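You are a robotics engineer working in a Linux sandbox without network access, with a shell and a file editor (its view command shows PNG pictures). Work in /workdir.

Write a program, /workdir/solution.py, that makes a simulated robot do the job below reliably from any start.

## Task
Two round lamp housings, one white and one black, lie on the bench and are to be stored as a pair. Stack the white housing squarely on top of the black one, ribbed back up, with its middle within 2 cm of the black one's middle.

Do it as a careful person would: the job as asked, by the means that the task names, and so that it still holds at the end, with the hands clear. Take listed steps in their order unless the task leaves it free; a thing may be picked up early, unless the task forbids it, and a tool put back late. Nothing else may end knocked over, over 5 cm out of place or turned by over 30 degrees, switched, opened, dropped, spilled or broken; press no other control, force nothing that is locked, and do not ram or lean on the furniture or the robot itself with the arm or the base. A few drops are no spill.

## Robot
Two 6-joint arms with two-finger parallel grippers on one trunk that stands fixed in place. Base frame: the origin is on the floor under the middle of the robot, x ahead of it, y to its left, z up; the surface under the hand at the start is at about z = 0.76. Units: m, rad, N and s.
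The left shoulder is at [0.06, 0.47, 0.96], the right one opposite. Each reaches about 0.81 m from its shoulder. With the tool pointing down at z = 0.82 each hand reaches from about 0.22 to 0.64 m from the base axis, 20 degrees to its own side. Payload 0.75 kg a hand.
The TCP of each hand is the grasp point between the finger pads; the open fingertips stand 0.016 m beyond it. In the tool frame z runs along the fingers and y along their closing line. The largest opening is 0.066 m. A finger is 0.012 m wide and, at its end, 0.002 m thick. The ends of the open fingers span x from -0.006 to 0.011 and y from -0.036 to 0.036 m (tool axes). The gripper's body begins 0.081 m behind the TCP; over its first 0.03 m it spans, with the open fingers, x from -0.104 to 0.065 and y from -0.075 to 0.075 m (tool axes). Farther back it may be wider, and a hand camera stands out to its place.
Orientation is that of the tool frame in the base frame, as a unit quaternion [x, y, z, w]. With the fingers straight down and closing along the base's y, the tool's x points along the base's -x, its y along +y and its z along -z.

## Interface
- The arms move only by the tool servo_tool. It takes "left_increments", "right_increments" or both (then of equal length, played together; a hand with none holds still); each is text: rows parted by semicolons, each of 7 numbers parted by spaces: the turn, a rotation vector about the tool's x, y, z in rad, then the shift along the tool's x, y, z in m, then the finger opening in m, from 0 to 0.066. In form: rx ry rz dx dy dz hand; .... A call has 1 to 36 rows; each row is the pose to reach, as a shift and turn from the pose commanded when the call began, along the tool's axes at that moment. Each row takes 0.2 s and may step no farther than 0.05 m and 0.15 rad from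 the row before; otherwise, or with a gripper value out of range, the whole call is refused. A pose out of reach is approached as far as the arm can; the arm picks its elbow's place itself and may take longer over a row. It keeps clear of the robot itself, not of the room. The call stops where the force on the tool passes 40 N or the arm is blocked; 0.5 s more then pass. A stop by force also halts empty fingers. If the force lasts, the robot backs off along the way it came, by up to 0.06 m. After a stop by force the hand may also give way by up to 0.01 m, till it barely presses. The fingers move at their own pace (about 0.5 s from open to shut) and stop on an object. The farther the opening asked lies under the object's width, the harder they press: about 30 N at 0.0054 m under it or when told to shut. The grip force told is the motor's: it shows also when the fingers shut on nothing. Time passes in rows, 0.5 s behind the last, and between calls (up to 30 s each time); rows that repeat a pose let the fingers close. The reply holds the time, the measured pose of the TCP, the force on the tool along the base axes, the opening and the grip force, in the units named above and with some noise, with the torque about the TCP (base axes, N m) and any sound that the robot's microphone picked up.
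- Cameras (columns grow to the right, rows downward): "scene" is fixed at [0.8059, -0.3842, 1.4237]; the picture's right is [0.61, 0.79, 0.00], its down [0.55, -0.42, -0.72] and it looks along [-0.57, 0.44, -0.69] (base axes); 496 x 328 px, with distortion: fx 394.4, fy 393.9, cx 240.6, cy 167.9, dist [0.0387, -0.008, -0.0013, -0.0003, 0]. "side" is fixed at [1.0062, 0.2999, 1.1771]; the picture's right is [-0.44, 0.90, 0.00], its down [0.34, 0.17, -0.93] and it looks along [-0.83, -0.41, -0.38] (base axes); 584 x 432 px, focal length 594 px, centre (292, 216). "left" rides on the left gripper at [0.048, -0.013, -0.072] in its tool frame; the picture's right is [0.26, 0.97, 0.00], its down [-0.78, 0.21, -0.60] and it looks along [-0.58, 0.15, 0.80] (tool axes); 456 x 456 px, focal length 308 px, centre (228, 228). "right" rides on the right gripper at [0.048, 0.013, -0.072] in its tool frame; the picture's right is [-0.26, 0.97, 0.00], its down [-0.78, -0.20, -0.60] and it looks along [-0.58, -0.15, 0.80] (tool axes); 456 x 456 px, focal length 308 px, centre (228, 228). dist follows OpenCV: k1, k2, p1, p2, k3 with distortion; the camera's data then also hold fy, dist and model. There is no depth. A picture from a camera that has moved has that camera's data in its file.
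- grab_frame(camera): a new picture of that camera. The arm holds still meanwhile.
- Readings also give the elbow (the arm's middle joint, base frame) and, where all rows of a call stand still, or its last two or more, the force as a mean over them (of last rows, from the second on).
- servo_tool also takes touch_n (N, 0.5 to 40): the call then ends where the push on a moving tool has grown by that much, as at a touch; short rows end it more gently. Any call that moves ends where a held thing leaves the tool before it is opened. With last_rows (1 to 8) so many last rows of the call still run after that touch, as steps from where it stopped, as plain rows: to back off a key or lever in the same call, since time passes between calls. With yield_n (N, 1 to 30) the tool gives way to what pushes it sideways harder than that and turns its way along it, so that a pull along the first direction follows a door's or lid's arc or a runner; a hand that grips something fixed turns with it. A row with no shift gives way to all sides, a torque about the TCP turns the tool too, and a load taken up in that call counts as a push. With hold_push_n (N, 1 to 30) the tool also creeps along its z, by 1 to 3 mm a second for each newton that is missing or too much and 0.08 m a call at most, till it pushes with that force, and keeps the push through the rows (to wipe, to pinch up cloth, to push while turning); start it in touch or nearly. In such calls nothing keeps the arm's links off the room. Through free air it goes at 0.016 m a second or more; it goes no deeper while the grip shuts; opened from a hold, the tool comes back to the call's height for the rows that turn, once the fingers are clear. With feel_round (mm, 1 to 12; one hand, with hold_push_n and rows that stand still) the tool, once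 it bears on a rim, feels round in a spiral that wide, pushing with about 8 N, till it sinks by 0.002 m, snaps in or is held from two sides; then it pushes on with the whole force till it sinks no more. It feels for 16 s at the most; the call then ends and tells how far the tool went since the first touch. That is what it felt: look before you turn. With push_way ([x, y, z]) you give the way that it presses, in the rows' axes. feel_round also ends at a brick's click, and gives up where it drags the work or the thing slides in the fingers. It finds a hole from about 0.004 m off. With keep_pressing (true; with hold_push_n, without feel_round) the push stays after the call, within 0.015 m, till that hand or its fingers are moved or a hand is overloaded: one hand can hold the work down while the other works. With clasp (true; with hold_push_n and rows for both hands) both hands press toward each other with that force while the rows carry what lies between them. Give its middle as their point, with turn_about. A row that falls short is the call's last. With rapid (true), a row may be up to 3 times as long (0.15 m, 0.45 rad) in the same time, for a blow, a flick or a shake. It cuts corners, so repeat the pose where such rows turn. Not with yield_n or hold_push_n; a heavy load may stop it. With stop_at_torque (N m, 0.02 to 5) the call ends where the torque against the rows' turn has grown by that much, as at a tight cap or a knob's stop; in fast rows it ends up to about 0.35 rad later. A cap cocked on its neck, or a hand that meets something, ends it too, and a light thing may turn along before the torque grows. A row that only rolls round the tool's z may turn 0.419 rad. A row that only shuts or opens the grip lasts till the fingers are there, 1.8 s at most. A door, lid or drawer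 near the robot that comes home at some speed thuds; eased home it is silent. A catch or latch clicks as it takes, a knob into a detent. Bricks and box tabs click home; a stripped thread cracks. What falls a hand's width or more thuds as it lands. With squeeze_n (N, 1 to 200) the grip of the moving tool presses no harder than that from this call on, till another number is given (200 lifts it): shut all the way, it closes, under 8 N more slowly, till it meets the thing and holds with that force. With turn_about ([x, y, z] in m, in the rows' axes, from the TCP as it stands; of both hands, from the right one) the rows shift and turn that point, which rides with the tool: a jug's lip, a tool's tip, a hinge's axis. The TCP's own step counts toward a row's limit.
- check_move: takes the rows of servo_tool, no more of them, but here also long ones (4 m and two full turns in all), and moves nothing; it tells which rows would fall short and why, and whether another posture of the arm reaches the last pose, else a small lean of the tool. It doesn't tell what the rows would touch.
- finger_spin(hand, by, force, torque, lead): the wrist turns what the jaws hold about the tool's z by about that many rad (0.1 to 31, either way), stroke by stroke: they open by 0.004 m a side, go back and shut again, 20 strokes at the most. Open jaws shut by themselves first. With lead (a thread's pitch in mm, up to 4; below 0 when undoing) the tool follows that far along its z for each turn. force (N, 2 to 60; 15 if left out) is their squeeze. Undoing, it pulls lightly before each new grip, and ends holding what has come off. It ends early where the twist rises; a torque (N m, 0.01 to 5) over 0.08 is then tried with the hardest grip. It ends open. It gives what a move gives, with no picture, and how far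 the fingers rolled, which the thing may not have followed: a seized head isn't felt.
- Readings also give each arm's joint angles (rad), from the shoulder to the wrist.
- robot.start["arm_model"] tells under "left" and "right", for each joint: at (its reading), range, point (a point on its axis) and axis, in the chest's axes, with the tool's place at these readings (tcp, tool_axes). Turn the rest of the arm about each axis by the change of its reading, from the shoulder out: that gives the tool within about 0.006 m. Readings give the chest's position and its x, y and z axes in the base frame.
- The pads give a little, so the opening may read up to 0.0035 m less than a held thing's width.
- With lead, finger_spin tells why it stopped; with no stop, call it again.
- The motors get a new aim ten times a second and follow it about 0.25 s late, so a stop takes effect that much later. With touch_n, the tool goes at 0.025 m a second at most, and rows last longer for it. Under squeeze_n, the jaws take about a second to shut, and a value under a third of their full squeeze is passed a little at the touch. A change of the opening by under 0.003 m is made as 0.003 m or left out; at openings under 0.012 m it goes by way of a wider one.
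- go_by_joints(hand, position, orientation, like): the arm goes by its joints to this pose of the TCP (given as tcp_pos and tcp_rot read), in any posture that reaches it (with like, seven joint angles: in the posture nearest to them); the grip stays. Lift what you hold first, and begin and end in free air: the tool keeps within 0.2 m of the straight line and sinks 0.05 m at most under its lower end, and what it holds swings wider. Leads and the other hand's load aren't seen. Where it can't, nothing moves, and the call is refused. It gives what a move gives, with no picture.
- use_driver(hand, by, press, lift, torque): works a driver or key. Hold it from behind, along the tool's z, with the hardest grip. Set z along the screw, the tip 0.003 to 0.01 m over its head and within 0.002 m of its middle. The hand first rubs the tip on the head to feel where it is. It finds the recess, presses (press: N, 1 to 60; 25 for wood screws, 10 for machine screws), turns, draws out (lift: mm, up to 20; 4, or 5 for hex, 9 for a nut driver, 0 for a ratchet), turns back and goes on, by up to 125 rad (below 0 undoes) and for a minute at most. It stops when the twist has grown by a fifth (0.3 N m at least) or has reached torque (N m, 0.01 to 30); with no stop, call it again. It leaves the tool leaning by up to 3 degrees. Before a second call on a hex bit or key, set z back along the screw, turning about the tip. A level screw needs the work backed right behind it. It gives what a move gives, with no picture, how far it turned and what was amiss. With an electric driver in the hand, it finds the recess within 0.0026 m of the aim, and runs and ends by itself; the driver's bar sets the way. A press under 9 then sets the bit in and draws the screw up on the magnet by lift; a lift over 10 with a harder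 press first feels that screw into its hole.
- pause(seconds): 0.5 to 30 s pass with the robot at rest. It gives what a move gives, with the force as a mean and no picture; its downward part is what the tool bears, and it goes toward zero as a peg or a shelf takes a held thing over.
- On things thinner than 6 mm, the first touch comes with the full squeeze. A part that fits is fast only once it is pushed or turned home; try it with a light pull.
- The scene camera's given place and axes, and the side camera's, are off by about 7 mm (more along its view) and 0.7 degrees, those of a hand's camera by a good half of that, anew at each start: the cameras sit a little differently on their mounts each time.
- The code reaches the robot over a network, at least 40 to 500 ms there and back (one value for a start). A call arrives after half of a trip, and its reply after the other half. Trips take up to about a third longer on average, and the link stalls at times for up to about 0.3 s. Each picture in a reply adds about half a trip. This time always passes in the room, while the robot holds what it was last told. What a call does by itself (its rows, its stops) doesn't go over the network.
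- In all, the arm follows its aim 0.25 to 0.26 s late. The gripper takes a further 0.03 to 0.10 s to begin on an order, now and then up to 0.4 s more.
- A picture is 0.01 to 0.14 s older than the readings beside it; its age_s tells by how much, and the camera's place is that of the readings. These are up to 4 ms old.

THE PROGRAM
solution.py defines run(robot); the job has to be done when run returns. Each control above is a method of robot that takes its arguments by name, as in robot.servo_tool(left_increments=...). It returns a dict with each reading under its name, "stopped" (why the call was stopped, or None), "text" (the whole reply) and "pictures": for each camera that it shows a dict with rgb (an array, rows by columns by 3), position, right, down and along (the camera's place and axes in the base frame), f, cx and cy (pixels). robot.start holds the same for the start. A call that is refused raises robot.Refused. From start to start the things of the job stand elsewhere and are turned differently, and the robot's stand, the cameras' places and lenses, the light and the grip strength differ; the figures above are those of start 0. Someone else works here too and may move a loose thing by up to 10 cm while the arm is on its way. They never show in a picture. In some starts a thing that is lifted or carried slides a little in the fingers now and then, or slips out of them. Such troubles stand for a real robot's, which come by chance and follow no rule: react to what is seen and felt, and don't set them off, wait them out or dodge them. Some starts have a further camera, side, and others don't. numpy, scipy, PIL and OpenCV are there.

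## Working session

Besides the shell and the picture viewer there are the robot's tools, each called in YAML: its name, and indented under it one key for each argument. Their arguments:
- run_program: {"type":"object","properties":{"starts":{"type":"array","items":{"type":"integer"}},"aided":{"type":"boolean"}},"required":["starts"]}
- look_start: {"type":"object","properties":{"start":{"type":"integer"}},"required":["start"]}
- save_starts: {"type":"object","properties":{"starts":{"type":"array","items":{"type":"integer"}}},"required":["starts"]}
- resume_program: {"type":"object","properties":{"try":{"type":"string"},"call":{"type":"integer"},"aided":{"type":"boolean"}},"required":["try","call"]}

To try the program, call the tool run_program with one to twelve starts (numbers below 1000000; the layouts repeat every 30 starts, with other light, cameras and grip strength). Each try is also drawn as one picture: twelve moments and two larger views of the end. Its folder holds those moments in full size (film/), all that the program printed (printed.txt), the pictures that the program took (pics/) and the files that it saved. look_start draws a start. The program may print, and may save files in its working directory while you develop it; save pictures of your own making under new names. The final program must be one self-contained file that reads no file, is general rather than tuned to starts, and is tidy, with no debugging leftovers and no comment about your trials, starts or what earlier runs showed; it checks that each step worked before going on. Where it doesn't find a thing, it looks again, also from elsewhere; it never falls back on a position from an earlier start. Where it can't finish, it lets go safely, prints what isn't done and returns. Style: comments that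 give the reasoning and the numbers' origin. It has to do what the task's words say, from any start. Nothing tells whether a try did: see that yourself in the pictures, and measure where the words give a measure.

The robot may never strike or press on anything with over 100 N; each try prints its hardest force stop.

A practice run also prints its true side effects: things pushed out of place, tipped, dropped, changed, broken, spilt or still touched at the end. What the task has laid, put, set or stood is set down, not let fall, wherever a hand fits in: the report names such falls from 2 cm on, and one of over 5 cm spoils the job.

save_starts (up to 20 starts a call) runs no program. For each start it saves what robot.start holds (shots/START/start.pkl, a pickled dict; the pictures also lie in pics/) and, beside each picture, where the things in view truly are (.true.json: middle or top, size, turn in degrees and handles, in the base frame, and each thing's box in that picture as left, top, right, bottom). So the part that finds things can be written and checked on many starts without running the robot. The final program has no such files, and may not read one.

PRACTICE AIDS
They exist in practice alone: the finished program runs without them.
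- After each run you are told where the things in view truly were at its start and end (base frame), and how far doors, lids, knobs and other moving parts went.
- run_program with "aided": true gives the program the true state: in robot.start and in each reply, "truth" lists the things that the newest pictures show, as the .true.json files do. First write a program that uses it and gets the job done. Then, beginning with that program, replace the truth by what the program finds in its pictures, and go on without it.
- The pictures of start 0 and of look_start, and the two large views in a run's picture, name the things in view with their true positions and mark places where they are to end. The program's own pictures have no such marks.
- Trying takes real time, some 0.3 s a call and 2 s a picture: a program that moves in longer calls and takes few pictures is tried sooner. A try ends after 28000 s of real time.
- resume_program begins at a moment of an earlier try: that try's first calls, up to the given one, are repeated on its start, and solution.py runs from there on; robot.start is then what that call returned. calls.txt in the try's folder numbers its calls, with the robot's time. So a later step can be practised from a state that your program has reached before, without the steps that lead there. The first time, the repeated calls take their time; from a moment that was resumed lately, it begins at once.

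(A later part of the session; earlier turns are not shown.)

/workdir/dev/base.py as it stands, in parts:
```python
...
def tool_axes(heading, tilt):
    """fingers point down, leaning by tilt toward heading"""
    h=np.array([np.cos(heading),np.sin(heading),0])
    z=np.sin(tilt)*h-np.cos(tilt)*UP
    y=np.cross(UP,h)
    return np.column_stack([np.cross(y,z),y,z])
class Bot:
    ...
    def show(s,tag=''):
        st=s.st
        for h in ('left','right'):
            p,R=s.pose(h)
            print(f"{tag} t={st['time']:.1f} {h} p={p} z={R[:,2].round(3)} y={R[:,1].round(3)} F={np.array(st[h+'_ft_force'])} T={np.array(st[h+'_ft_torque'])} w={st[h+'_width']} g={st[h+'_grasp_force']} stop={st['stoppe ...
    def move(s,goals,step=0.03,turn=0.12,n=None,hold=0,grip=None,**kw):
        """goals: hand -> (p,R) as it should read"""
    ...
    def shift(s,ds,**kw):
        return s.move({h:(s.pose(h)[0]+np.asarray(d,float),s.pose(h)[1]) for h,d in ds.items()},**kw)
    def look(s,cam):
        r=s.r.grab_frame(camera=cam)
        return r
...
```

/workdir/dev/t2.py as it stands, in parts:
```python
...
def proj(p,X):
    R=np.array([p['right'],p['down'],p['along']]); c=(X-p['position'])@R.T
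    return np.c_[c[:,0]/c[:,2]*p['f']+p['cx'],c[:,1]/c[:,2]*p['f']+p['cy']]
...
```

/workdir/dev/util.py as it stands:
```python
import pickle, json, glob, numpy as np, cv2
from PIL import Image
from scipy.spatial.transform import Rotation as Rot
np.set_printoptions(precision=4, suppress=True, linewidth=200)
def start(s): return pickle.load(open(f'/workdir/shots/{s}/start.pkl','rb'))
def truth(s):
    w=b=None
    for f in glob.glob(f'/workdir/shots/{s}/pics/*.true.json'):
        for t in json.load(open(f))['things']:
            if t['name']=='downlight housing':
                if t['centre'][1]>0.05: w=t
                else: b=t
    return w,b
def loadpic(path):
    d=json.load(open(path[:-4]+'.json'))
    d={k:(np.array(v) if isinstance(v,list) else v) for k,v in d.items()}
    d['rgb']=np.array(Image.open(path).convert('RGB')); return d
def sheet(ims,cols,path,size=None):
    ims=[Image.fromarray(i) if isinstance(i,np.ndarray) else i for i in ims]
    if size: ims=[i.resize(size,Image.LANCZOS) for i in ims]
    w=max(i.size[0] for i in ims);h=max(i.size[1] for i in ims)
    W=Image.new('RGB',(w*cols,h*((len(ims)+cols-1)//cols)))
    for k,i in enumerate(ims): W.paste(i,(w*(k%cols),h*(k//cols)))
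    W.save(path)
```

View /workdir/dev/tmp.png

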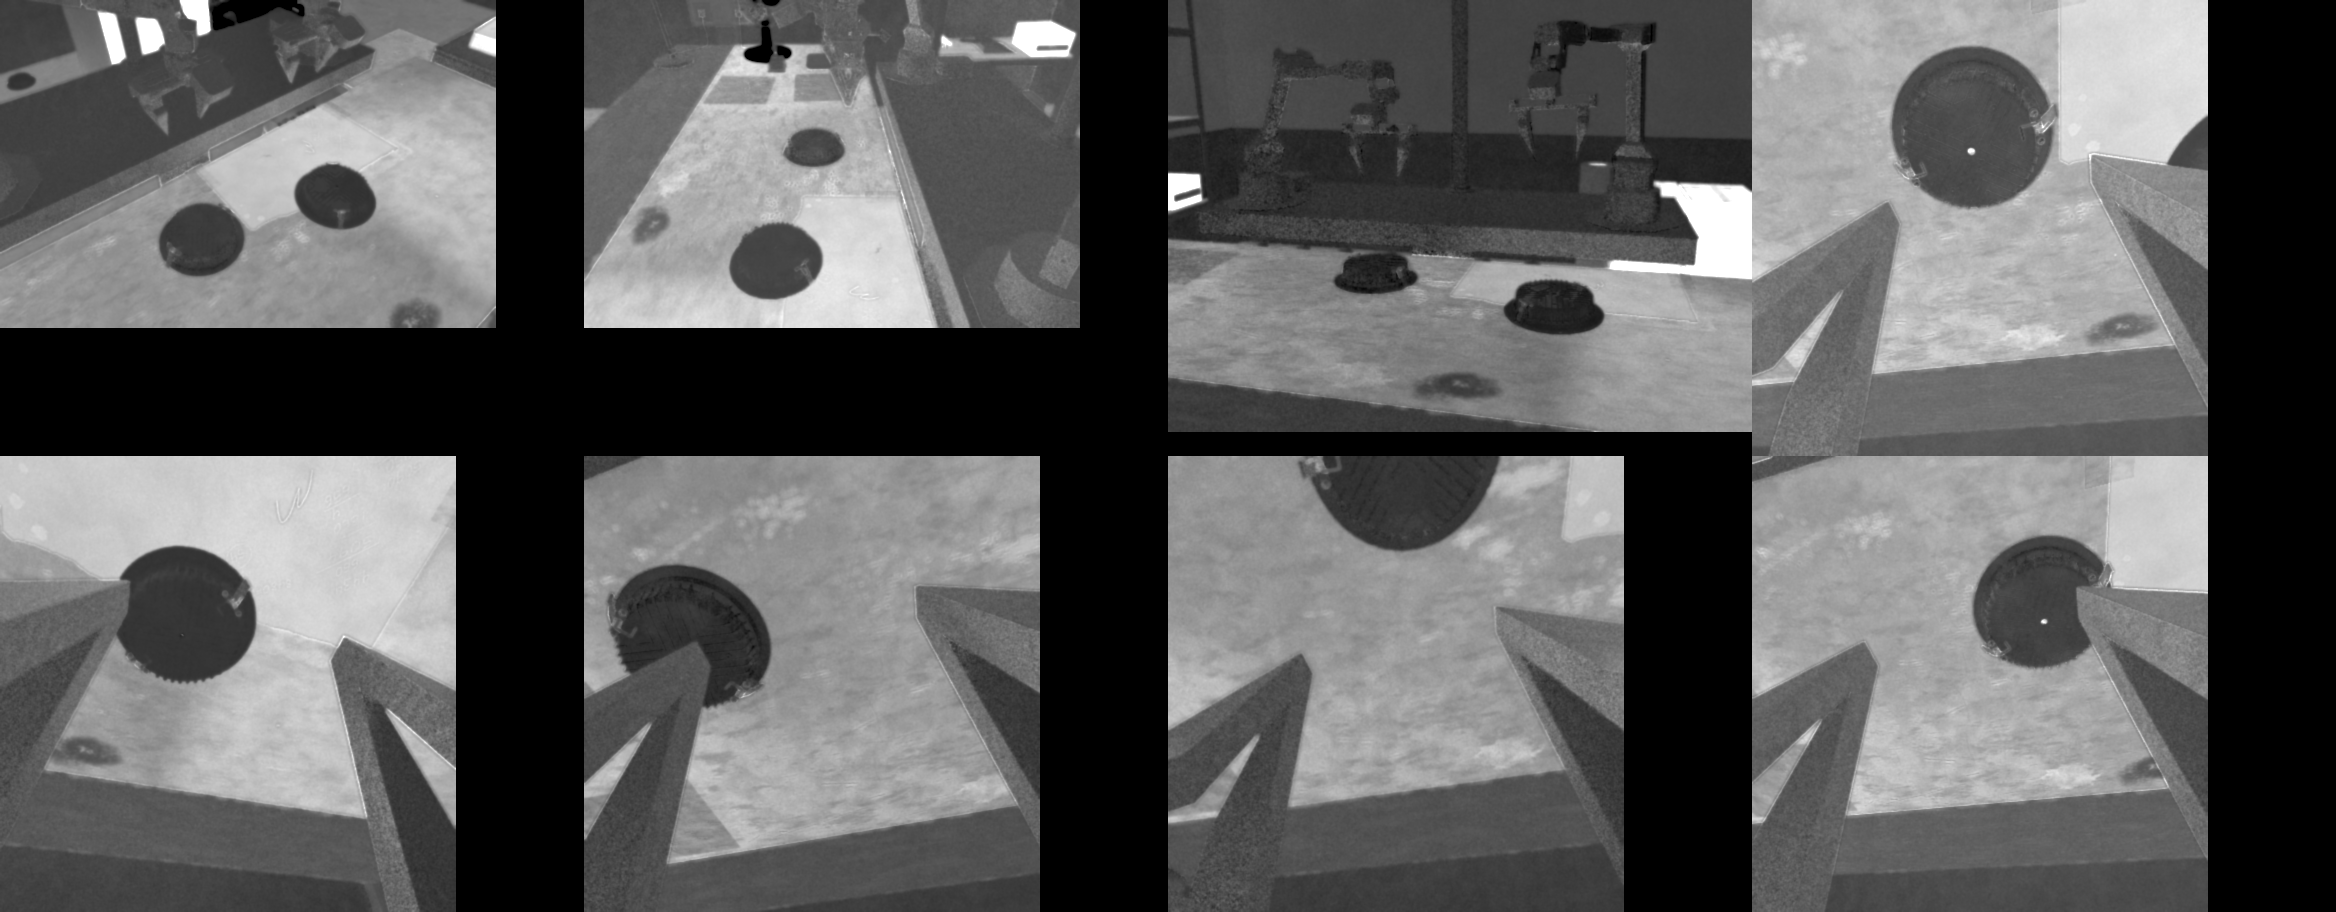

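```bash
cd /workdir/dev && cat > vis.py <<'E'
import numpy as np, cv2
from scipy.spatial.transform import Rotation as Rot
from scipy.optimize import least_squares
UP=np.array([0,0,1.])
BENCH=0.76
DIM=dict(RF=0.086,HF=0.002,RT=0.066,HT=0.037,HH=0.037)
class View:
    def __init__(s,pic):
        s.pos=np.array(pic['position'],float)
        s.R=Rot.from_matrix(np.array([pic['right'],pic['down'],pic['along']],float)).as_matrix()
        s.f=np.array([pic['f'],pic.get('fy',pic['f'])],float); s.c=np.array([pic['cx'],pic['cy']],float)-0.5
        s.dist=np.array(pic['dist'],float) if pic.get('dist') is not None else np.zeros(5)
        s.rgb=pic['rgb']
        s.im=cv2.GaussianBlur(pic['rgb'].astype(np.float32),(0,0),0.7)+4
        soft=cv2.GaussianBlur(s.im,(0,0),1.0)
        s.tint=np.log(soft[...,0]/soft[...,2]); s.light=soft[...,1]
        s.clear=np.ones(s.light.shape,np.float32)
    def project(s,X):
        c=(np.asarray(X)-s.pos)@s.R.T
        z=np.maximum(c[...,2],1e-3)
        x,y=np.clip(c[...,0]/z,-2,2),np.clip(c[...,1]/z,-2,2)
        k1,k2,p1,p2,k3=s.dist; r2=np.minimum(x*x+y*y,1.5)
        g=1+r2*(k1+r2*(k2+r2*k3))
        return np.stack([x*g+2*p1*x*y+p2*(r2+2*x*x),y*g+p1*(r2+2*y*y)+2*p2*x*y],-1)*s.f+s.c
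    def ray(s,uv):
        K=np.array([[s.f[0],0,s.c[0]],[0,s.f[1],s.c[1]],[0,0,1]])
        xy=cv2.undistortPoints(np.array(uv,float).reshape(1,1,2),K,s.dist)[0,0]
        return s.R.T@np.r_[xy,1]
    def at(s,img,uv):
        uv=np.asarray(uv,np.float32); sh=uv.shape[:-1]
        m=uv.reshape(-1,sh[-1],2)
        return cv2.remap(img,m,None,cv2.INTER_LINEAR,borderMode=cv2.BORDER_CONSTANT,borderValue=0).reshape(sh+img.shape[2:])
def ring(r,z,n):
    a=np.arange(n)*2*np.pi/n
    return np.c_[r*np.cos(a),r*np.sin(a),np.full(n,z)]
def lean(t): return Rot.from_rotvec([t[0],t[1],0]).as_matrix()
def place(pose,X): return X@lean(pose[3:5]).T+pose[:3]
def outline(v,pose,n=90):
    """model points on the silhouette, with the picture's outward normals"""
    D=DIM
    rings=[ring(D['RF'],0,n),ring(D['RF'],D['HF'],n),ring(D['RT'],D['HT'],n)]
    uv=[v.project(place(pose,r)) for r in rings]
    flange=cv2.convexHull(np.vstack(uv[:2]).astype(np.float32))
    drum=cv2.convexHull(np.vstack([uv[2],v.project(place(pose,ring(0.073,0.012,n)))]).astype(np.float32))
    P,N,K=[],[],[]
    for k,(r,p) in enumerate(zip(rings,uv)):
        t=np.roll(p,-1,0)-np.roll(p,1,0); nn=np.c_[t[:,1],-t[:,0]]; nn/=np.linalg.norm(nn,axis=1)[:,None]+1e-9
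        if np.sum(nn*(p-p.mean(0)))<0: nn=-nn
        for i in range(n):
            q=p[i]+0.2*nn[i]; q=(float(q[0]),float(q[1]))
            if cv2.pointPolygonTest(flange,q,False)<0 and cv2.pointPolygonTest(drum,q,False)<0:
                P.append(r[i]);N.append(nn[i]);K.append(k)
    return np.array(P),np.array(N),np.array(K)
def search(v,kind,xs,ys,z=BENCH):
    G=np.stack(np.meshgrid(xs,ys,[z],indexing='ij'),-1).reshape(-1,1,3)
    inner=np.vstack([ring(0.058,0.037,16),ring(0.03,0.037,8),ring(0.078,0.003,16)])
    outer=ring(0.1,0,24)
    mid=G[:,0].mean(0)
    out=[]
    ui=v.project(G+inner)
    # the band around: lifted on the far side, where the drum hides the bench
    away=G[:,0,:2]-v.pos[:2]; away/=np.linalg.norm(away,axis=1)[:,None]+1e-9
    u1=v.project(G+outer); u2=v.project(G+ring(0.08,0.037,24)); uc=v.project(G+[0,0,0.015])
    far=np.linalg.norm(u2-uc,axis=-1)>np.linalg.norm(u1-uc,axis=-1)
    uo=np.where(far[...,None],u2,u1)
    ci,co=v.at(v.clear,ui)>0.99,v.at(v.clear,uo)>0.99
    ti,to=v.at(v.tint,ui),v.at(v.tint,uo); li,lo=v.at(v.light,ui),v.at(v.light,uo)
    bench=np.median(v.light[v.tint>0.28]) if (v.tint>0.28).any() else 90
    grey=np.clip((0.24-ti)/0.1,0,1)
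    shade=np.clip((li/bench-1.15)/0.25,0,1)
    good=grey*(shade if kind=='white' else 1-shade)
    warm=np.clip((to-0.16)/0.1,0,1)
    sc=(good*ci).sum(1)/(ci.sum(1)+4)*(warm*co).sum(1)/(co.sum(1)+3)
    k=np.argmax(sc)
    return G[k,0],sc[k]
def edges(v,pose,reach):
    P,N,K=outline(v,pose)
    if len(P)==0: return P,N,K,P,0
    uv=v.project(place(pose,P))
    ui=v.project(place(pose,np.vstack([ring(0.05,0.037,24),ring(0.025,0.037,12)])))
    ok=v.at(v.clear,ui)>0.99
    if ok.sum()<3: return P[:0],N[:0],K[:0],uv[:0],len(P)
    own=np.median(v.at(v.tint,ui)[ok]); own=np.clip(own,-0.2,0.16)
    warm=v.im[...,0]-np.exp(own)*v.im[...,2]
    st=np.arange(-reach-3,reach+3.01,0.5)
    line=uv[:,None]+st[None,:,None]*N[:,None]
    w=v.at(warm,line); t=v.at(v.tint,line)-own; c=v.at(v.clear,line)>0.99
    m=6
    g=w[:,m+2:len(st)-m+2]-w[:,m-2:len(st)-m-2]
    fit=(t[:,:-2*m]<0.15)&(t[:,2*m:]>0.17)&c[:,:-2*m]&c[:,2*m:]
    g2=np.where(fit,g*(1-0.3*(st[m:-m]/reach)**2),-1)
    k=np.argmax(g2,1); i=np.arange(len(k))
    ok=(g2[i,k]>4)&(k>0)&(k<g.shape[1]-1)
    k=np.clip(k,1,g.shape[1]-2)
    a,b,cc=g[i,k-1],g[i,k],g[i,k+1]
    ok&=(b>=a-1e-3)&(b>=cc-1e-3)|(reach>5)
    d=st[m:-m][k]+0.5*np.clip((a-cc)/np.minimum(2*(a-2*b+cc),-1e-3),-1,1)
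    return P[ok],N[ok],K[ok],(uv+d[:,None]*N)[ok],len(P)
def hole(v,pose):
    top=place(pose,np.array([[0,0,DIM['HH']]]))[0]
    u=v.project(top); px=v.f[0]/np.linalg.norm(top-v.pos)
    r=int(max(3,0.012*px)); x,y=int(round(u[0])),int(round(u[1]))
    H,W=v.light.shape
    if x-r<0 or y-r<0 or x+r>=W or y+r>=H: return None
    s=max(0.7,0.0022*px)
    a=cv2.GaussianBlur(v.im[...,1],(0,0),s)[y-r:y+r+1,x-r:x+r+1]
    if v.clear[y-r//2:y+r//2+1,x-r//2:x+r//2+1].min()<1: return None
    med=np.median(a); a=np.where(v.clear[y-r:y+r+1,x-r:x+r+1]>0,a,med)
    j,i=np.unravel_index(np.argmin(a),a.shape)
    if a[j,i]>0.72*med or min(i,j)==0 or max(i,j)==2*r: return None
    w=np.maximum((med+a[j,i])/2-a,0); yy,xx=np.mgrid[:2*r+1,:2*r+1]
    w*=(xx-i)**2+(yy-j)**2<=(0.006*px+1)**2
    return np.array([x-r+(w*xx).sum()/w.sum(),y-r+(w*yy).sum()/w.sum()])
def fit(v,pose,sig=(1,1,0.03,0.1,0.1),full=False):
    pose=np.r_[pose,0,0][:5].astype(float); prior=pose.copy(); sig=np.array(sig)
    px=v.f[0]/np.linalg.norm(pose[:3]-v.pos)
    for it,mm in enumerate((0.02,0.012,0.006,0.004,0.003)):
        P,N,K,Q,n=edges(v,pose,max(3,round(mm*px)))
        if len(P)<12: return None
        h=hole(v,pose) if it>1 else None
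        wt=np.where(K==2,0.4,1.0)
        def res(p):
            r=np.sum((v.project(place(p,P))-Q)*N,1)*wt
            parts=[r,0.7*(p-prior)/sig]
            if h is not None: parts+= [np.tile(v.project(place(p,np.array([[0,0,DIM['HH']]])))[0]-h,6)]
            return np.concatenate(parts)
        pose=least_squares(res,pose,loss='cauchy',f_scale=max(0.6,mm*px/8),x_scale=[.01,.01,.01,.1,.1]).x
    r=np.sum((v.project(place(pose,P))-Q)*N,1)
    good=np.abs(r)<np.where(K==2,2,1)*max(1,0.0006*px)
    out=dict(pose=pose,seen=good.sum()/n,rms=np.sqrt(np.mean(r[good]**2)),hole=h,P=P,N=N,K=K,Q=Q,good=good)
    return out
def draw(v,o,scale=2):
    im=cv2.resize(v.rgb,None,fx=scale,fy=scale,interpolation=cv2.INTER_CUBIC).copy()
    if o is None: return im
    S=lambda p:tuple(int(round(((x+0.5)*scale-0.5)*16)) for x in p)
    for p in v.project(place(o['pose'],outline(v,o['pose'],200)[0])): cv2.circle(im,S(p),8,(0,255,255),-1,cv2.LINE_AA,4)
    for q,g in zip(o['Q'],o['good']): cv2.circle(im,S(q),20,(0,255,0) if g else (255,0,0),-1,cv2.LINE_AA,4)
    cv2.circle(im,S(v.project(place(o['pose'],np.array([[0,0,DIM['HH']]])))[0]),80,(0,255,255),1,cv2.LINE_AA,4)
    if o['hole'] is not None: cv2.circle(im,S(o['hole']),20,(255,0,255),-1,cv2.LINE_AA,4)
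    return im
E
cat > t3.py <<'E'
from util import *
from vis import *
import time
ims=[];ALL=[]
for s in range(30):
    d=start(s); w,b=truth(s)
    line=f'{s:2d}'
    for cam in ['scene','side','left','right']:
        v=View(d['pictures'][cam])
        if cam in('left','right'):
            dark=(v.light<45)&(v.tint>0.05); v.clear=1-cv2.dilate(cv2.morphologyEx(dark.astype(np.uint8),cv2.MORPH_OPEN,np.ones((9,9))),np.ones((7,7))).astype(np.float32)
        for kind,t in (('white',w),('black',b)):
            if (cam,kind) in (('left','black'),('right','white')): continue
            p,sc=search(v,kind,np.arange(0.25,0.75,0.01),np.arange(-0.45,0.65,0.01))
            o=fit(v,p) if sc>0.3 else None
            if o is None: line+=f' | {cam[:2]}{kind[0]} {sc:.2f} none'; continue
            e=(o['pose'][:3]-[t['centre'][0],t['centre'][1],t['centre'][2]-0.02])*1000
            line+=f" | {cam[:2]}{kind[0]} {sc:.2f} {o['seen']:.2f} {'h' if o['hole'] is not None else '-'} {e[0]:3.0f} {e[1]:3.0f} {e[2]:3.0f} {np.degrees(np.linalg.norm(o['pose'][3:])):.1f}"
            ALL.append((v,o,cam,kind))
            if s<4:
                im=draw(v,o,3); c=v.project(o['pose'][:3]+[0,0,0.015])*3
                ims.append(Image.fromarray(im).crop((c[0]-270,c[1]-250,c[0]+270,c[1]+250)))
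    print(line)
sheet(ims[:12],4,'tmp.png')
pickle.dump([(dict(position=v.pos,right=v.R[0],down=v.R[1],along=v.R[2],f=v.f[0],fy=v.f[1],cx=v.c[0]+.5,cy=v.c[1]+.5,dist=v.dist,rgb=v.rgb),o,c,k) for v,o,c,k in ALL],open('fits.pkl','wb'))
E
time python3 t3.py
```

```text
 0 | scw 0.79 0.91 h   4  10  16 1.0 | scb 0.78 0.79 h   3  12   8 1.4 | siw 0.79 0.75 h  -4  -8   1 0.8 | sib 0.79 0.81 h  -4  -9   2 0.4 | lew 0.61 0.54 h   5   9  -3 1.3 | rib 0.79 0.87 h   7  -4   1 1.8
 1 | scw 0.79 0.81 h  -1  -6  13 1.6 | scb 0.77 0.80 h  -3  -4  12 0.8 | siw 0.74 0.85 -  -6  -6   7 1.0 | sib 0.81 0.68 h  -6   3   1 0.8 | lew 0.51 0.83 h -17 -20  -6 3.8 | rib 0.81 0.79 h  16  16   4 3.9
 2 | scw 0.79 0.91 -  -5  -2  18 1.5 | scb 0.76 0.73 h -10   8   6 0.8 | siw 0.78 0.89 h   3   2  11 0.9 | sib 0.79 0.77 h  -4   4   3 0.7 | lew 0.72 0.72 h  22  -5   6 2.4 | rib 0.77 0.79 h  27 -12   9 4.4
 3 | scw 0.72 0.54 h  -7   4  -2 1.4 | scb 0.81 0.83 h  -8   8  -1 1.4 | siw 0.73 0.86 -   0  -8   5 1.2 | sib 0.77 0.88 h  -1  -6   3 0.1 | lew 0.48 0.26 h  -2  -3   7 1.6 | rib 0.75 0.61 h   5  -4  -3 3.1
 4 | scw 0.79 0.87 -   4 -15   8 0.9 | scb 0.79 0.90 h   2  -8   4 0.1 | siw 0.78 0.81 h  -2  -1  12 1.1 | sib 0.81 0.76 h  -2  -1   9 0.6 | lew 0.55 0.67 h  -6 -12  -4 4.8 | rib 0.81 0.76 h  -2 -15  -3 2.5
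 5 | scw 0.79 0.88 h  -2 -11  -6 0.8 | scb 0.81 0.78 h  -2 -10  -8 1.0 | siw 0.75 0.79 h   5  -2  -0 0.3 | sib 0.79 0.84 -   5  -9  -5 0.6 | lew 0.78 0.63 h -11 -14   7 3.7 | rib 0.74 0.54 h   1  12  -5 1.0
 6 | scw 0.79 0.86 h   9  -3  -8 0.8 | scb 0.81 0.83 h   4  -0 -12 0.9 | siw 0.76 0.90 h   4   2   7 1.0 | sib 0.78 0.77 h  -0   5   4 0.8 | lew 0.67 0.63 h  -3 -10   6 1.3 | rib 0.78 0.76 h -10  -5  -0 1.0
 7 | scw 0.77 0.84 h  12  -7  12 0.9 | scb 0.81 0.91 h   7  -6  11 0.8 | siw 0.76 0.85 -   6 -14  -2 0.9 | sib 0.78 0.75 h   0  -6  -5 1.3 | lew 0.09 none | rib 0.81 0.68 h  -8   9  -5 1.8
 8 | scw 0.78 0.94 -  13   9  -7 0.9 | scb 0.81 0.78 h   8  13  -9 1.7 | siw 0.70 0.84 -   9  -0   3 0.9 | sib 0.58 0.81 -  -4  -2  -4 0.3 | lew 0.77 0.78 h   2 -11   1 3.3 | rib 0.74 0.58 h -24  -4   4 4.2
 9 | scw 0.68 0.50 h   5  -0   6 0.8 | scb 0.72 0.81 h   1  -4  -6 1.3 | siw 0.80 0.75 h   2  -1  12 0.8 | sib 0.78 0.66 h  -7  -1   4 0.5 | lew 0.60 0.65 h  24  11   7 4.4 | rib 0.68 0.48 h  -0  10   2 1.7
10 | scw 0.77 0.89 h  19 -12  -4 0.9 | scb 0.71 0.71 h  18 -10  -7 2.5 | siw 0.77 0.87 -  16   9   5 0.6 | sib 0.80 0.88 -  -2   6  -4 0.3 | lew 0.71 0.75 h  -9 -15   4 3.0 | rib 0.81 0.88 h   9   3   4 3.2
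11 | scw 0.79 0.88 h   1  -5  17 1.2 | scb 0.80 0.85 h   1   0  11 0.3 | siw 0.70 0.71 - -12  -5  -3 1.0 | sib 0.80 0.90 - -15  -7  -2 0.8 | lew 0.48 0.75 h -28  -4 -13 6.0 | rib 0.77 0.77 h  -7  -9  -5 2.2
12 | scw 0.79 0.87 h  18   7   6 1.2 | scb 0.81 0.89 h  12   5 -10 1.7 | siw 0.77 0.76 -  -8  -3   8 0.5 | sib 0.76 0.93 - -16 -12   4 0.1 | lew 0.00 none | rib 0.75 0.75 h   9 -20  -4 2.2
13 | scw 0.79 0.83 h   1   7   2 0.3 | scb 0.69 0.83 h  -9   5  -9 0.7 | siw 0.77 0.90 -  -2  -0   6 1.0 | sib 0.71 0.66 h  -1  -0   6 0.2 | lew 0.03 none | rib 0.78 0.75 h  16  -2   6 3.4
14 | scw 0.79 0.90 h   1 -12  11 0.5 | scb 0.78 0.75 h   3  -8   6 0.7 | siw 0.73 0.69 h   2  -4   9 0.5 | sib 0.81 0.83 -  -1 -11   6 0.6 | lew 0.63 0.72 h   6 -18   8 1.9 | rib 0.64 0.40 -   4  -0  -5 0.3
15 | scw 0.78 0.89 h  16   2   5 0.9 | scb 0.76 0.80 h  13   4  -1 0.6 | siw 0.76 0.84 -  -4   6  15 0.6 | sib 0.81 0.88 -  -4  -7   9 0.4 | lew 0.70 0.65 h -13   1  10 1.6 | rib 0.81 0.84 h   6  -9  -4 1.5
16 | scw 0.79 0.90 h  -6 -14  -6 1.2 | scb 0.80 0.87 h  -5  -9  -0 0.9 | siw 0.77 0.89 -  -5  -7  -3 1.1 | sib 0.73 0.84 h  -5  -7   1 0.7 | lew 0.75 0.68 h   8 -12   2 0.8 | rib 0.67 0.61 -   8  -6  10 1.2
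17 | scw 0.76 0.70 h -13 -10   8 1.6 | scb 0.81 0.86 h -13 -10   6 1.1 | siw 0.79 0.88 -   7  -8   8 1.0 | sib 0.79 0.85 h   5  -3   4 0.5 | lew 0.77 0.66 h  -2  10   2 0.5 | rib 0.67 0.63 h  12  -6   1 3.4
18 | scw 0.79 0.78 h   7  14  11 0.8 | scb 0.79 0.72 -  15  14  10 1.3 | siw 0.75 0.61 h   7  -5  -4 0.7 | sib 0.74 0.88 -   9  -7  -6 0.1 | lew 0.76 0.73 h  -9  15   0 2.7 | rib 0.81 0.84 h  18   2  -8 2.9
19 | scw 0.77 0.91 h   4 -16  -3 0.5 | scb 0.77 0.82 h  -1 -15  -7 0.6 | siw 0.73 0.89 -  -1  -8  10 1.4 | sib 0.76 0.66 h  -2  -3   5 0.6 | lew 0.78 0.79 h  -4   5  10 0.4 | rib 0.80 0.86 h  25 -15   9 5.4
20 | scw 0.57 0.74 -   3 -15   3 1.0 | scb 0.81 0.91 h   3 -10   3 0.4 | siw 0.62 0.86 -  -2  -2  16 1.5 | sib 0.63 0.66 -  -9   5  13 1.1 | lew 0.78 0.74 h  -6 -24  12 2.3 | rib 0.77 0.74 h  -6  11   2 3.0
21 | scw 0.79 0.84 h   2   2  21 1.1 | scb 0.81 0.88 h  -3   3  15 0.8 | siw 0.75 0.74 h  -7   1   4 0.6 | sib 0.80 0.91 - -10  -1   4 0.5 | lew 0.70 0.71 h   9  19   8 3.0 | rib 0.78 0.79 h -34  11 -12 4.8
22 | scw 0.76 0.92 h  -6  -4  -2 0.9 | scb 0.81 0.87 h  -5  -3  -3 0.2 | siw 0.69 0.58 -   4  11   5 0.6 | sib 0.71 0.56 -   4  16   7 0.7 | lew 0.76 0.87 h   8  -7   7 1.7 | rib 0.81 0.77 h  -8  -9  -6 2.4
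23 | scw 0.79 0.86 h  10   2  23 0.8 | scb 0.81 0.86 h   6   6  15 0.6 | siw 0.74 0.60 h   2   5  -2 0.7 | sib 0.74 0.81 -  -2   3  -4 1.0 | lew 0.62 0.65 h -20 -19  -8 3.2 | rib 0.79 0.69 h  -3   4  -7 1.6
24 | scw 0.79 0.85 h  -0   5   3 0.5 | scb 0.77 0.82 h  -5   7  -3 0.5 | siw 0.76 0.75 -  12   4   1 0.7 | sib 0.81 0.71 -   3   3  -6 0.9 | lew 0.69 0.72 h   2   6   2 1.1 | rib 0.78 0.69 h  -1  13   6 2.8
25 | scw 0.79 0.87 h  -6  -6  12 0.9 | scb 0.79 0.89 h  -6  -3   6 0.5 | siw 0.79 0.71 h  -1   4   3 1.2 | sib 0.79 0.81 h  -6   3   1 0.4 | lew 0.59 0.80 h  -6 -11   7 2.0 | rib 0.66 0.48 h  -3   9   2 1.6
26 | scw 0.79 0.88 h   4 -18   4 0.8 | scb 0.81 0.75 h   2 -14   2 0.8 | siw 0.79 0.72 h   4  -2   3 0.9 | sib 0.80 0.90 -  -3  -5   1 0.5 | lew 0.59 0.56 h  -3  -5   4 1.5 | rib 0.79 0.70 h  -7   9  -1 1.4
27 | scw 0.74 0.68 h   3  -4  14 1.1 | scb 0.81 0.82 h  -1  -7   5 0.9 | siw 0.75 0.88 -   2  -5   0 0.5 | sib 0.81 0.87 h   0  -4  -2 0.3 | lew 0.65 0.79 h -11   6   4 1.7 | rib 0.80 0.67 h  12  -8   5 3.6
28 | scw 0.74 0.63 h   8   1  20 1.2 | scb 0.79 0.76 h   3   1  24 0.7 | siw 0.79 0.87 h   3   2   8 1.0 | sib 0.81 0.85 h  -1   2   6 0.5 | lew 0.62 0.73 h  10   5  13 2.8 | rib 0.81 0.88 h   0  -4   7 1.0
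29 | scw 0.79 0.84 h   5  -6  20 1.3 | scb 0.78 0.81 h   3  -4  20 0.4 | siw 0.76 0.81 h  -1   4   5 0.9 | sib 0.77 0.68 -  -6   6   2 0.4 | lew 0.65 0.63 h  -9  -2   6 2.4 | rib 0.78 0.87 h  -2 -10   6 1.7
real	0m18.989s
user	0m17.157s
sys	0m2.454s
```

View /workdir/dev/tmp.png

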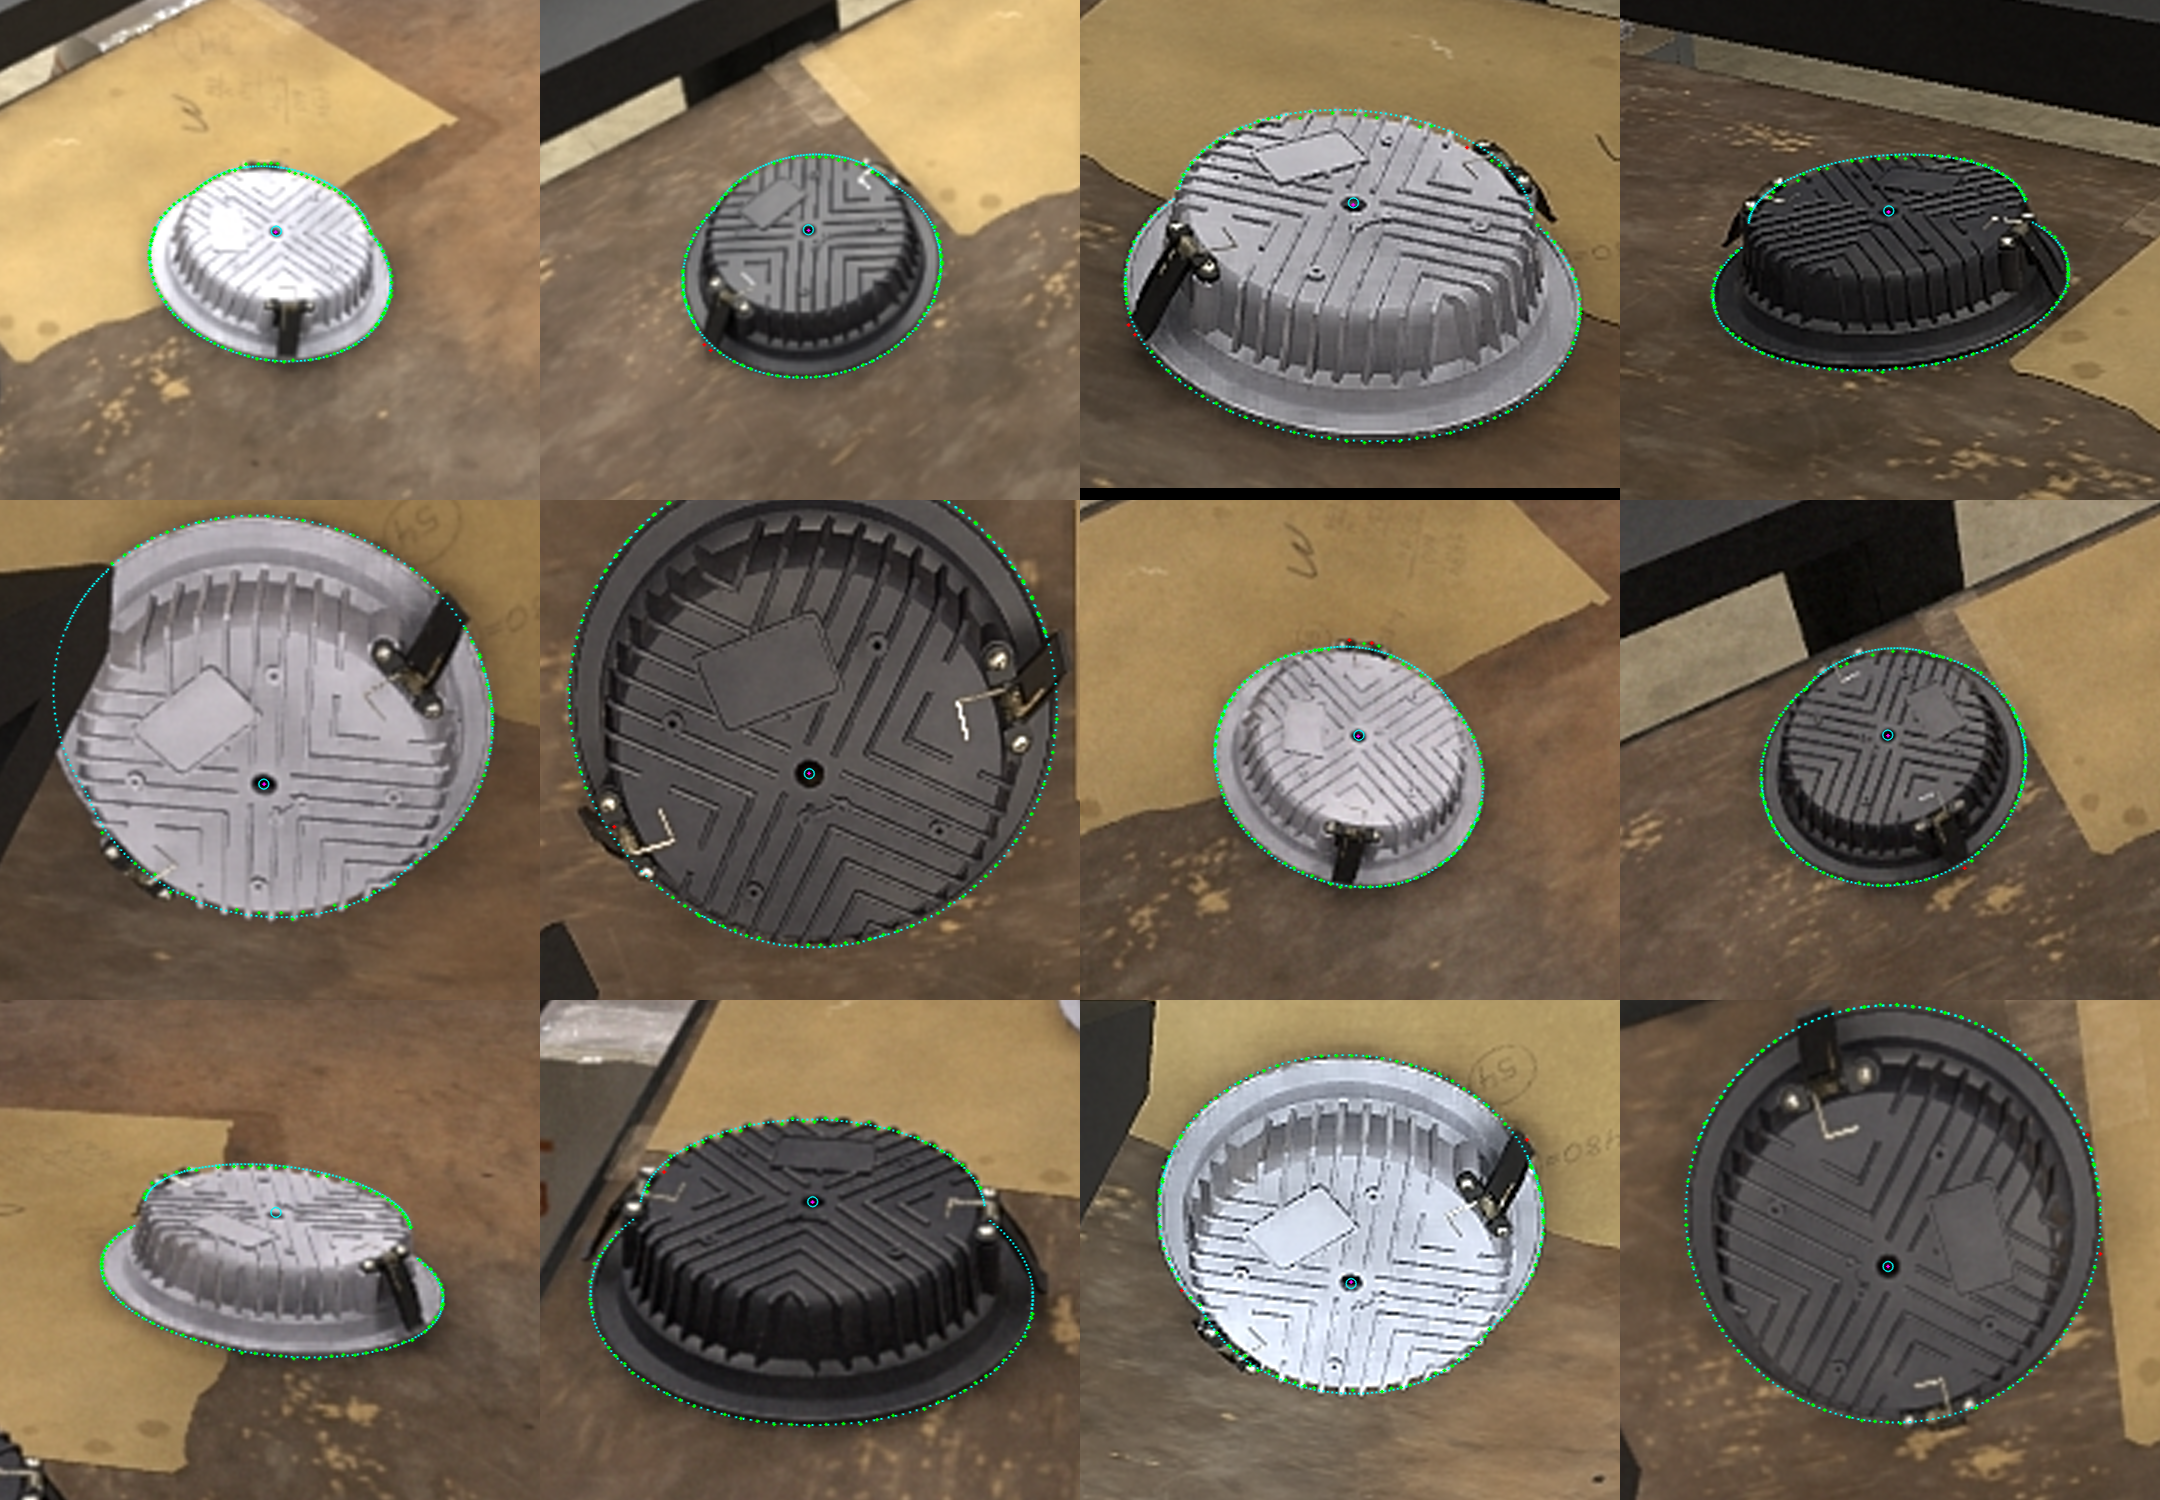

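```bash
cd /workdir/dev && cat > t4.py <<'E'
from util import *
from vis import *
A=pickle.load(open('fits.pkl','rb'))
A=[(View(p),o,c,k) for p,o,c,k in A if o['hole'] is not None and o['seen']>0.6]
print(len(A))
def cost(dims,sel):
    RT,HT,HH,HF,bias=dims; out=[]
    for v,o,c,k in sel:
        g=o['good']; P=o['P'][g].copy(); K=o['K'][g]; N=o['N'][g]; Q=o['Q'][g]
        P[K==2]*=[RT/0.066,RT/0.066,HT/0.037]; P[K==1,2]=HF
        def res(p):
            return np.r_[(np.sum((v.project(place(p,P))-Q)*N,1)+bias)*np.where(K==2,0.5,1), 2.5*(v.project(place(p,np.array([[0,0,HH]])))[0]-o['hole'])]
        p=o['pose'].copy()
        for it in range(2):
            r=res(p); J=np.array([(res(p+1e-5*e)-r)/1e-5 for e in np.eye(5)]).T
            p-=np.linalg.lstsq(J,r,rcond=None)[0]
        out.append(res(p))
    return np.concatenate(out)
for name,sel in [('all',A),('white',[a for a in A if a[3]=='white']),('black',[a for a in A if a[3]=='black'])]:
    r=least_squares(lambda d:cost(np.r_[d,0],sel),[0.066,0.037,0.037,0.002],diff_step=1e-3); print(name,r.x,np.sqrt(np.mean(r.fun**2)))
E
python3 t4.py
cat > t5.py <<'E'
from util import *
ims=[]
for n in ['010_left']:
    p=loadpic('../runs/003_start0/pics/'+n+'.png')
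    im=Image.fromarray(p['rgb']).crop((70,20,370,260)).resize((1500,1200),Image.BICUBIC); im.save('tmp.png')
E
python3 t5.py
```

```text
129
all [0.0669 0.0329 0.0347 0.0006] 0.22932246962976013
white [0.067  0.0328 0.0344 0.0006] 0.2316234089562101
black [0.0667 0.0331 0.0351 0.0007] 0.22269021824212615
```

View /workdir/dev/tmp.png

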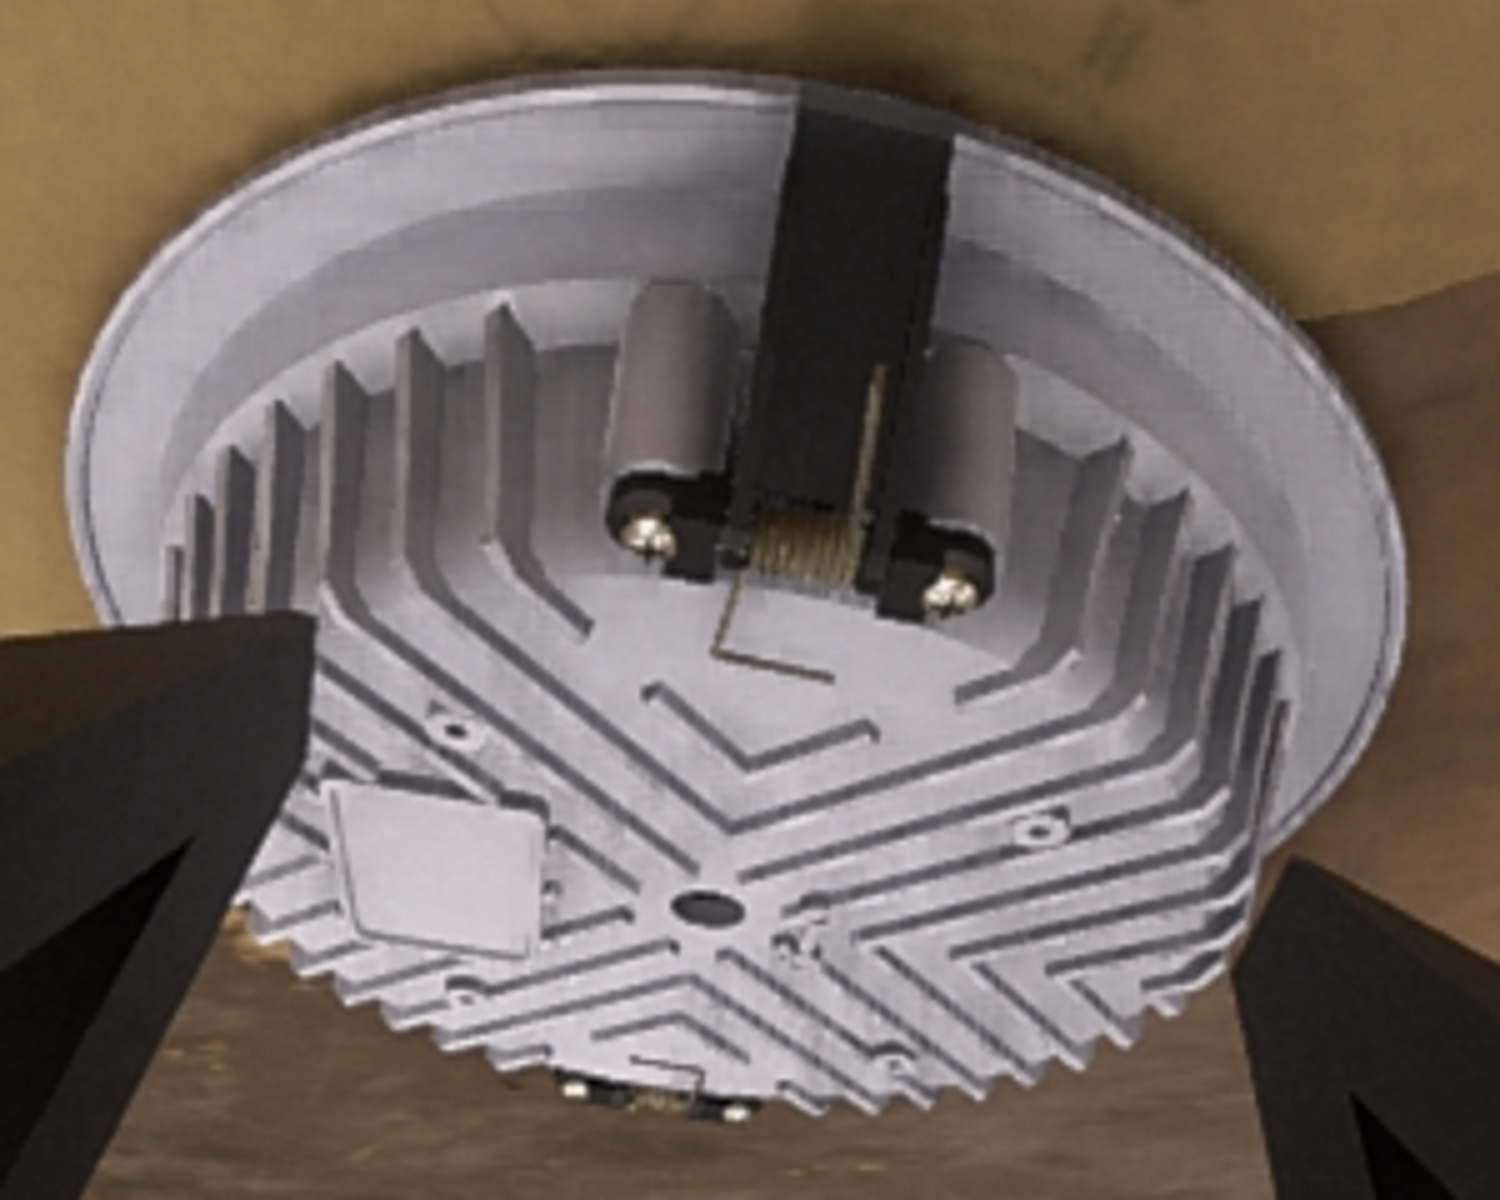

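```bash
cd /workdir/dev && python3 - <<'E'
s=open('vis.py').read()
s=s.replace("DIM=dict(RF=0.086,HF=0.002,RT=0.066,HT=0.037,HH=0.037)","DIM=dict(RF=0.086,HF=0.0027,RT=0.0669,HT=0.035,HH=0.0367)")
s=s.replace("ring(D['RF'],0,n)","ring(D['RF'],0.002,n)")
s+='''
def mask_dark(v):
    dark=(v.light<48)&(v.tint>0.03)
    v.clear=1-cv2.dilate(cv2.morphologyEx(dark.astype(np.uint8),cv2.MORPH_OPEN,np.ones((31,31))),np.ones((7,7))).astype(np.float32)
def clip_yaw(v,pose):
    pts=[(0.067,t,0.036) for t in (-0.014,-0.008,0.008,0.014)]+[(0.069+0.016*k,t,0.036-0.021*k) for k in (0.2,0.5,0.8) for t in (-0.005,0,0.005)]
    pts=np.array(pts); pts=np.vstack([pts,pts*[-1,-1,1]])
    a=np.radians(np.arange(0,180,1.0))
    X=np.einsum('aij,pj->api',Rot.from_rotvec(a[:,None]*UP).as_matrix(),pts)
    uv=v.project(place(pose,X))
    top=v.project(place(pose,ring(0.04,0.037,24))); white=np.median(v.at(v.light,top)[v.at(v.clear,top)>0.99])
    dark=np.clip((0.45-v.at(v.light,uv)/white)/0.2,0,1)*(v.at(v.clear,uv)>0.99)
    sc=dark.mean(1); sc=np.convolve(np.r_[sc[-3:],sc,sc[:3]],np.ones(7)/7,'valid')
    return a[np.argmax(sc)],sc.max()
'''
open('vis.py','w').write(s)
E
cat > e2.py <<'E'
def see(b,h,guess,kind='white',tag=''):
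    r=b.look(h); v=View(r['pictures'][h]); mask_dark(v)
    p,sc=search(v,kind,guess[0]+np.arange(-0.06,0.06,0.005),guess[1]+np.arange(-0.06,0.06,0.005),guess[2])
    o=fit(v,p); yaw,ys=clip_yaw(v,o['pose'])
    print(tag,'see',h,o['pose'][:3],np.degrees(o['pose'][3:]).round(1),'sc %.2f seen %.2f'%(sc,o['seen']),o['hole'] is not None,'yaw %.1f %.2f'%(np.degrees(yaw),ys))
    return o['pose'],yaw
def wrap(a): return (a+np.pi)%(2*np.pi)-np.pi
def rel(pose,ang,r,z,tilt):
    """TCP pose at bearing ang of the housing, pointing to its axis"""
    L=lean(pose[3:5])
    return pose[:3]+L@np.array([r*np.cos(ang),r*np.sin(ang),z]), L@tool_axes(ang+np.pi,tilt)
def run(robot):
    b=Bot(robot)
    for w in (0.045,0.02,0.0,0.066):
        b.shift({'left':[0,0,0]},grip={'left':w},hold=3); b.look('left'); print(b.st['left_width'])
    w=[t for t in robot.start['truth'] if t['name']!='spring clip' and t['centre'][1]>0.05][0]
    pose=np.r_[w['centre'][:2],0.76,0,0]; ang=np.radians(w['yaw']); tilt=np.radians(15)
    b.move({'left':rel(pose,ang,0.11,0.14,tilt)},hold=2)
    pose,ang=see(b,'left',pose)
    b.move({'left':rel(pose,ang,0.095,0.085,tilt)},hold=2)
    pose,ang=see(b,'left',pose)
    for k in range(2): b.move({'left':rel(pose,ang,0.088,0.06,tilt)},hold=2); b.show('pre')
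    pose,ang=see(b,'left',pose)
    g=rel(pose,ang,0.084,0.027,tilt); print('goal',g[0])
    b.move({'left':g},hold=2,step=0.01,grip={'left':0.045}); b.show('in')
    b.move({'left':g},hold=2,step=0.01); b.show('in')
    b.look('left'); b.truth(b.look('side'),True)
    b.shift({'left':[0,0,0]},grip={'left':0.0},hold=5); b.show('shut')
    b.look('left'); b.truth(b.look('side'),True)
    for k in range(4):
        b.shift({'left':[0,0,0.015]},step=0.005,hold=3); b.show('lift')
        b.truth(b.look('side'),True)
    b.look('left')
    b.st=robot.pause(seconds=5); b.show('pause'); b.truth(b.look('side'),True)
E
cat base.py vis.py e2.py > ../solution.py
```

```text
(no output)
```

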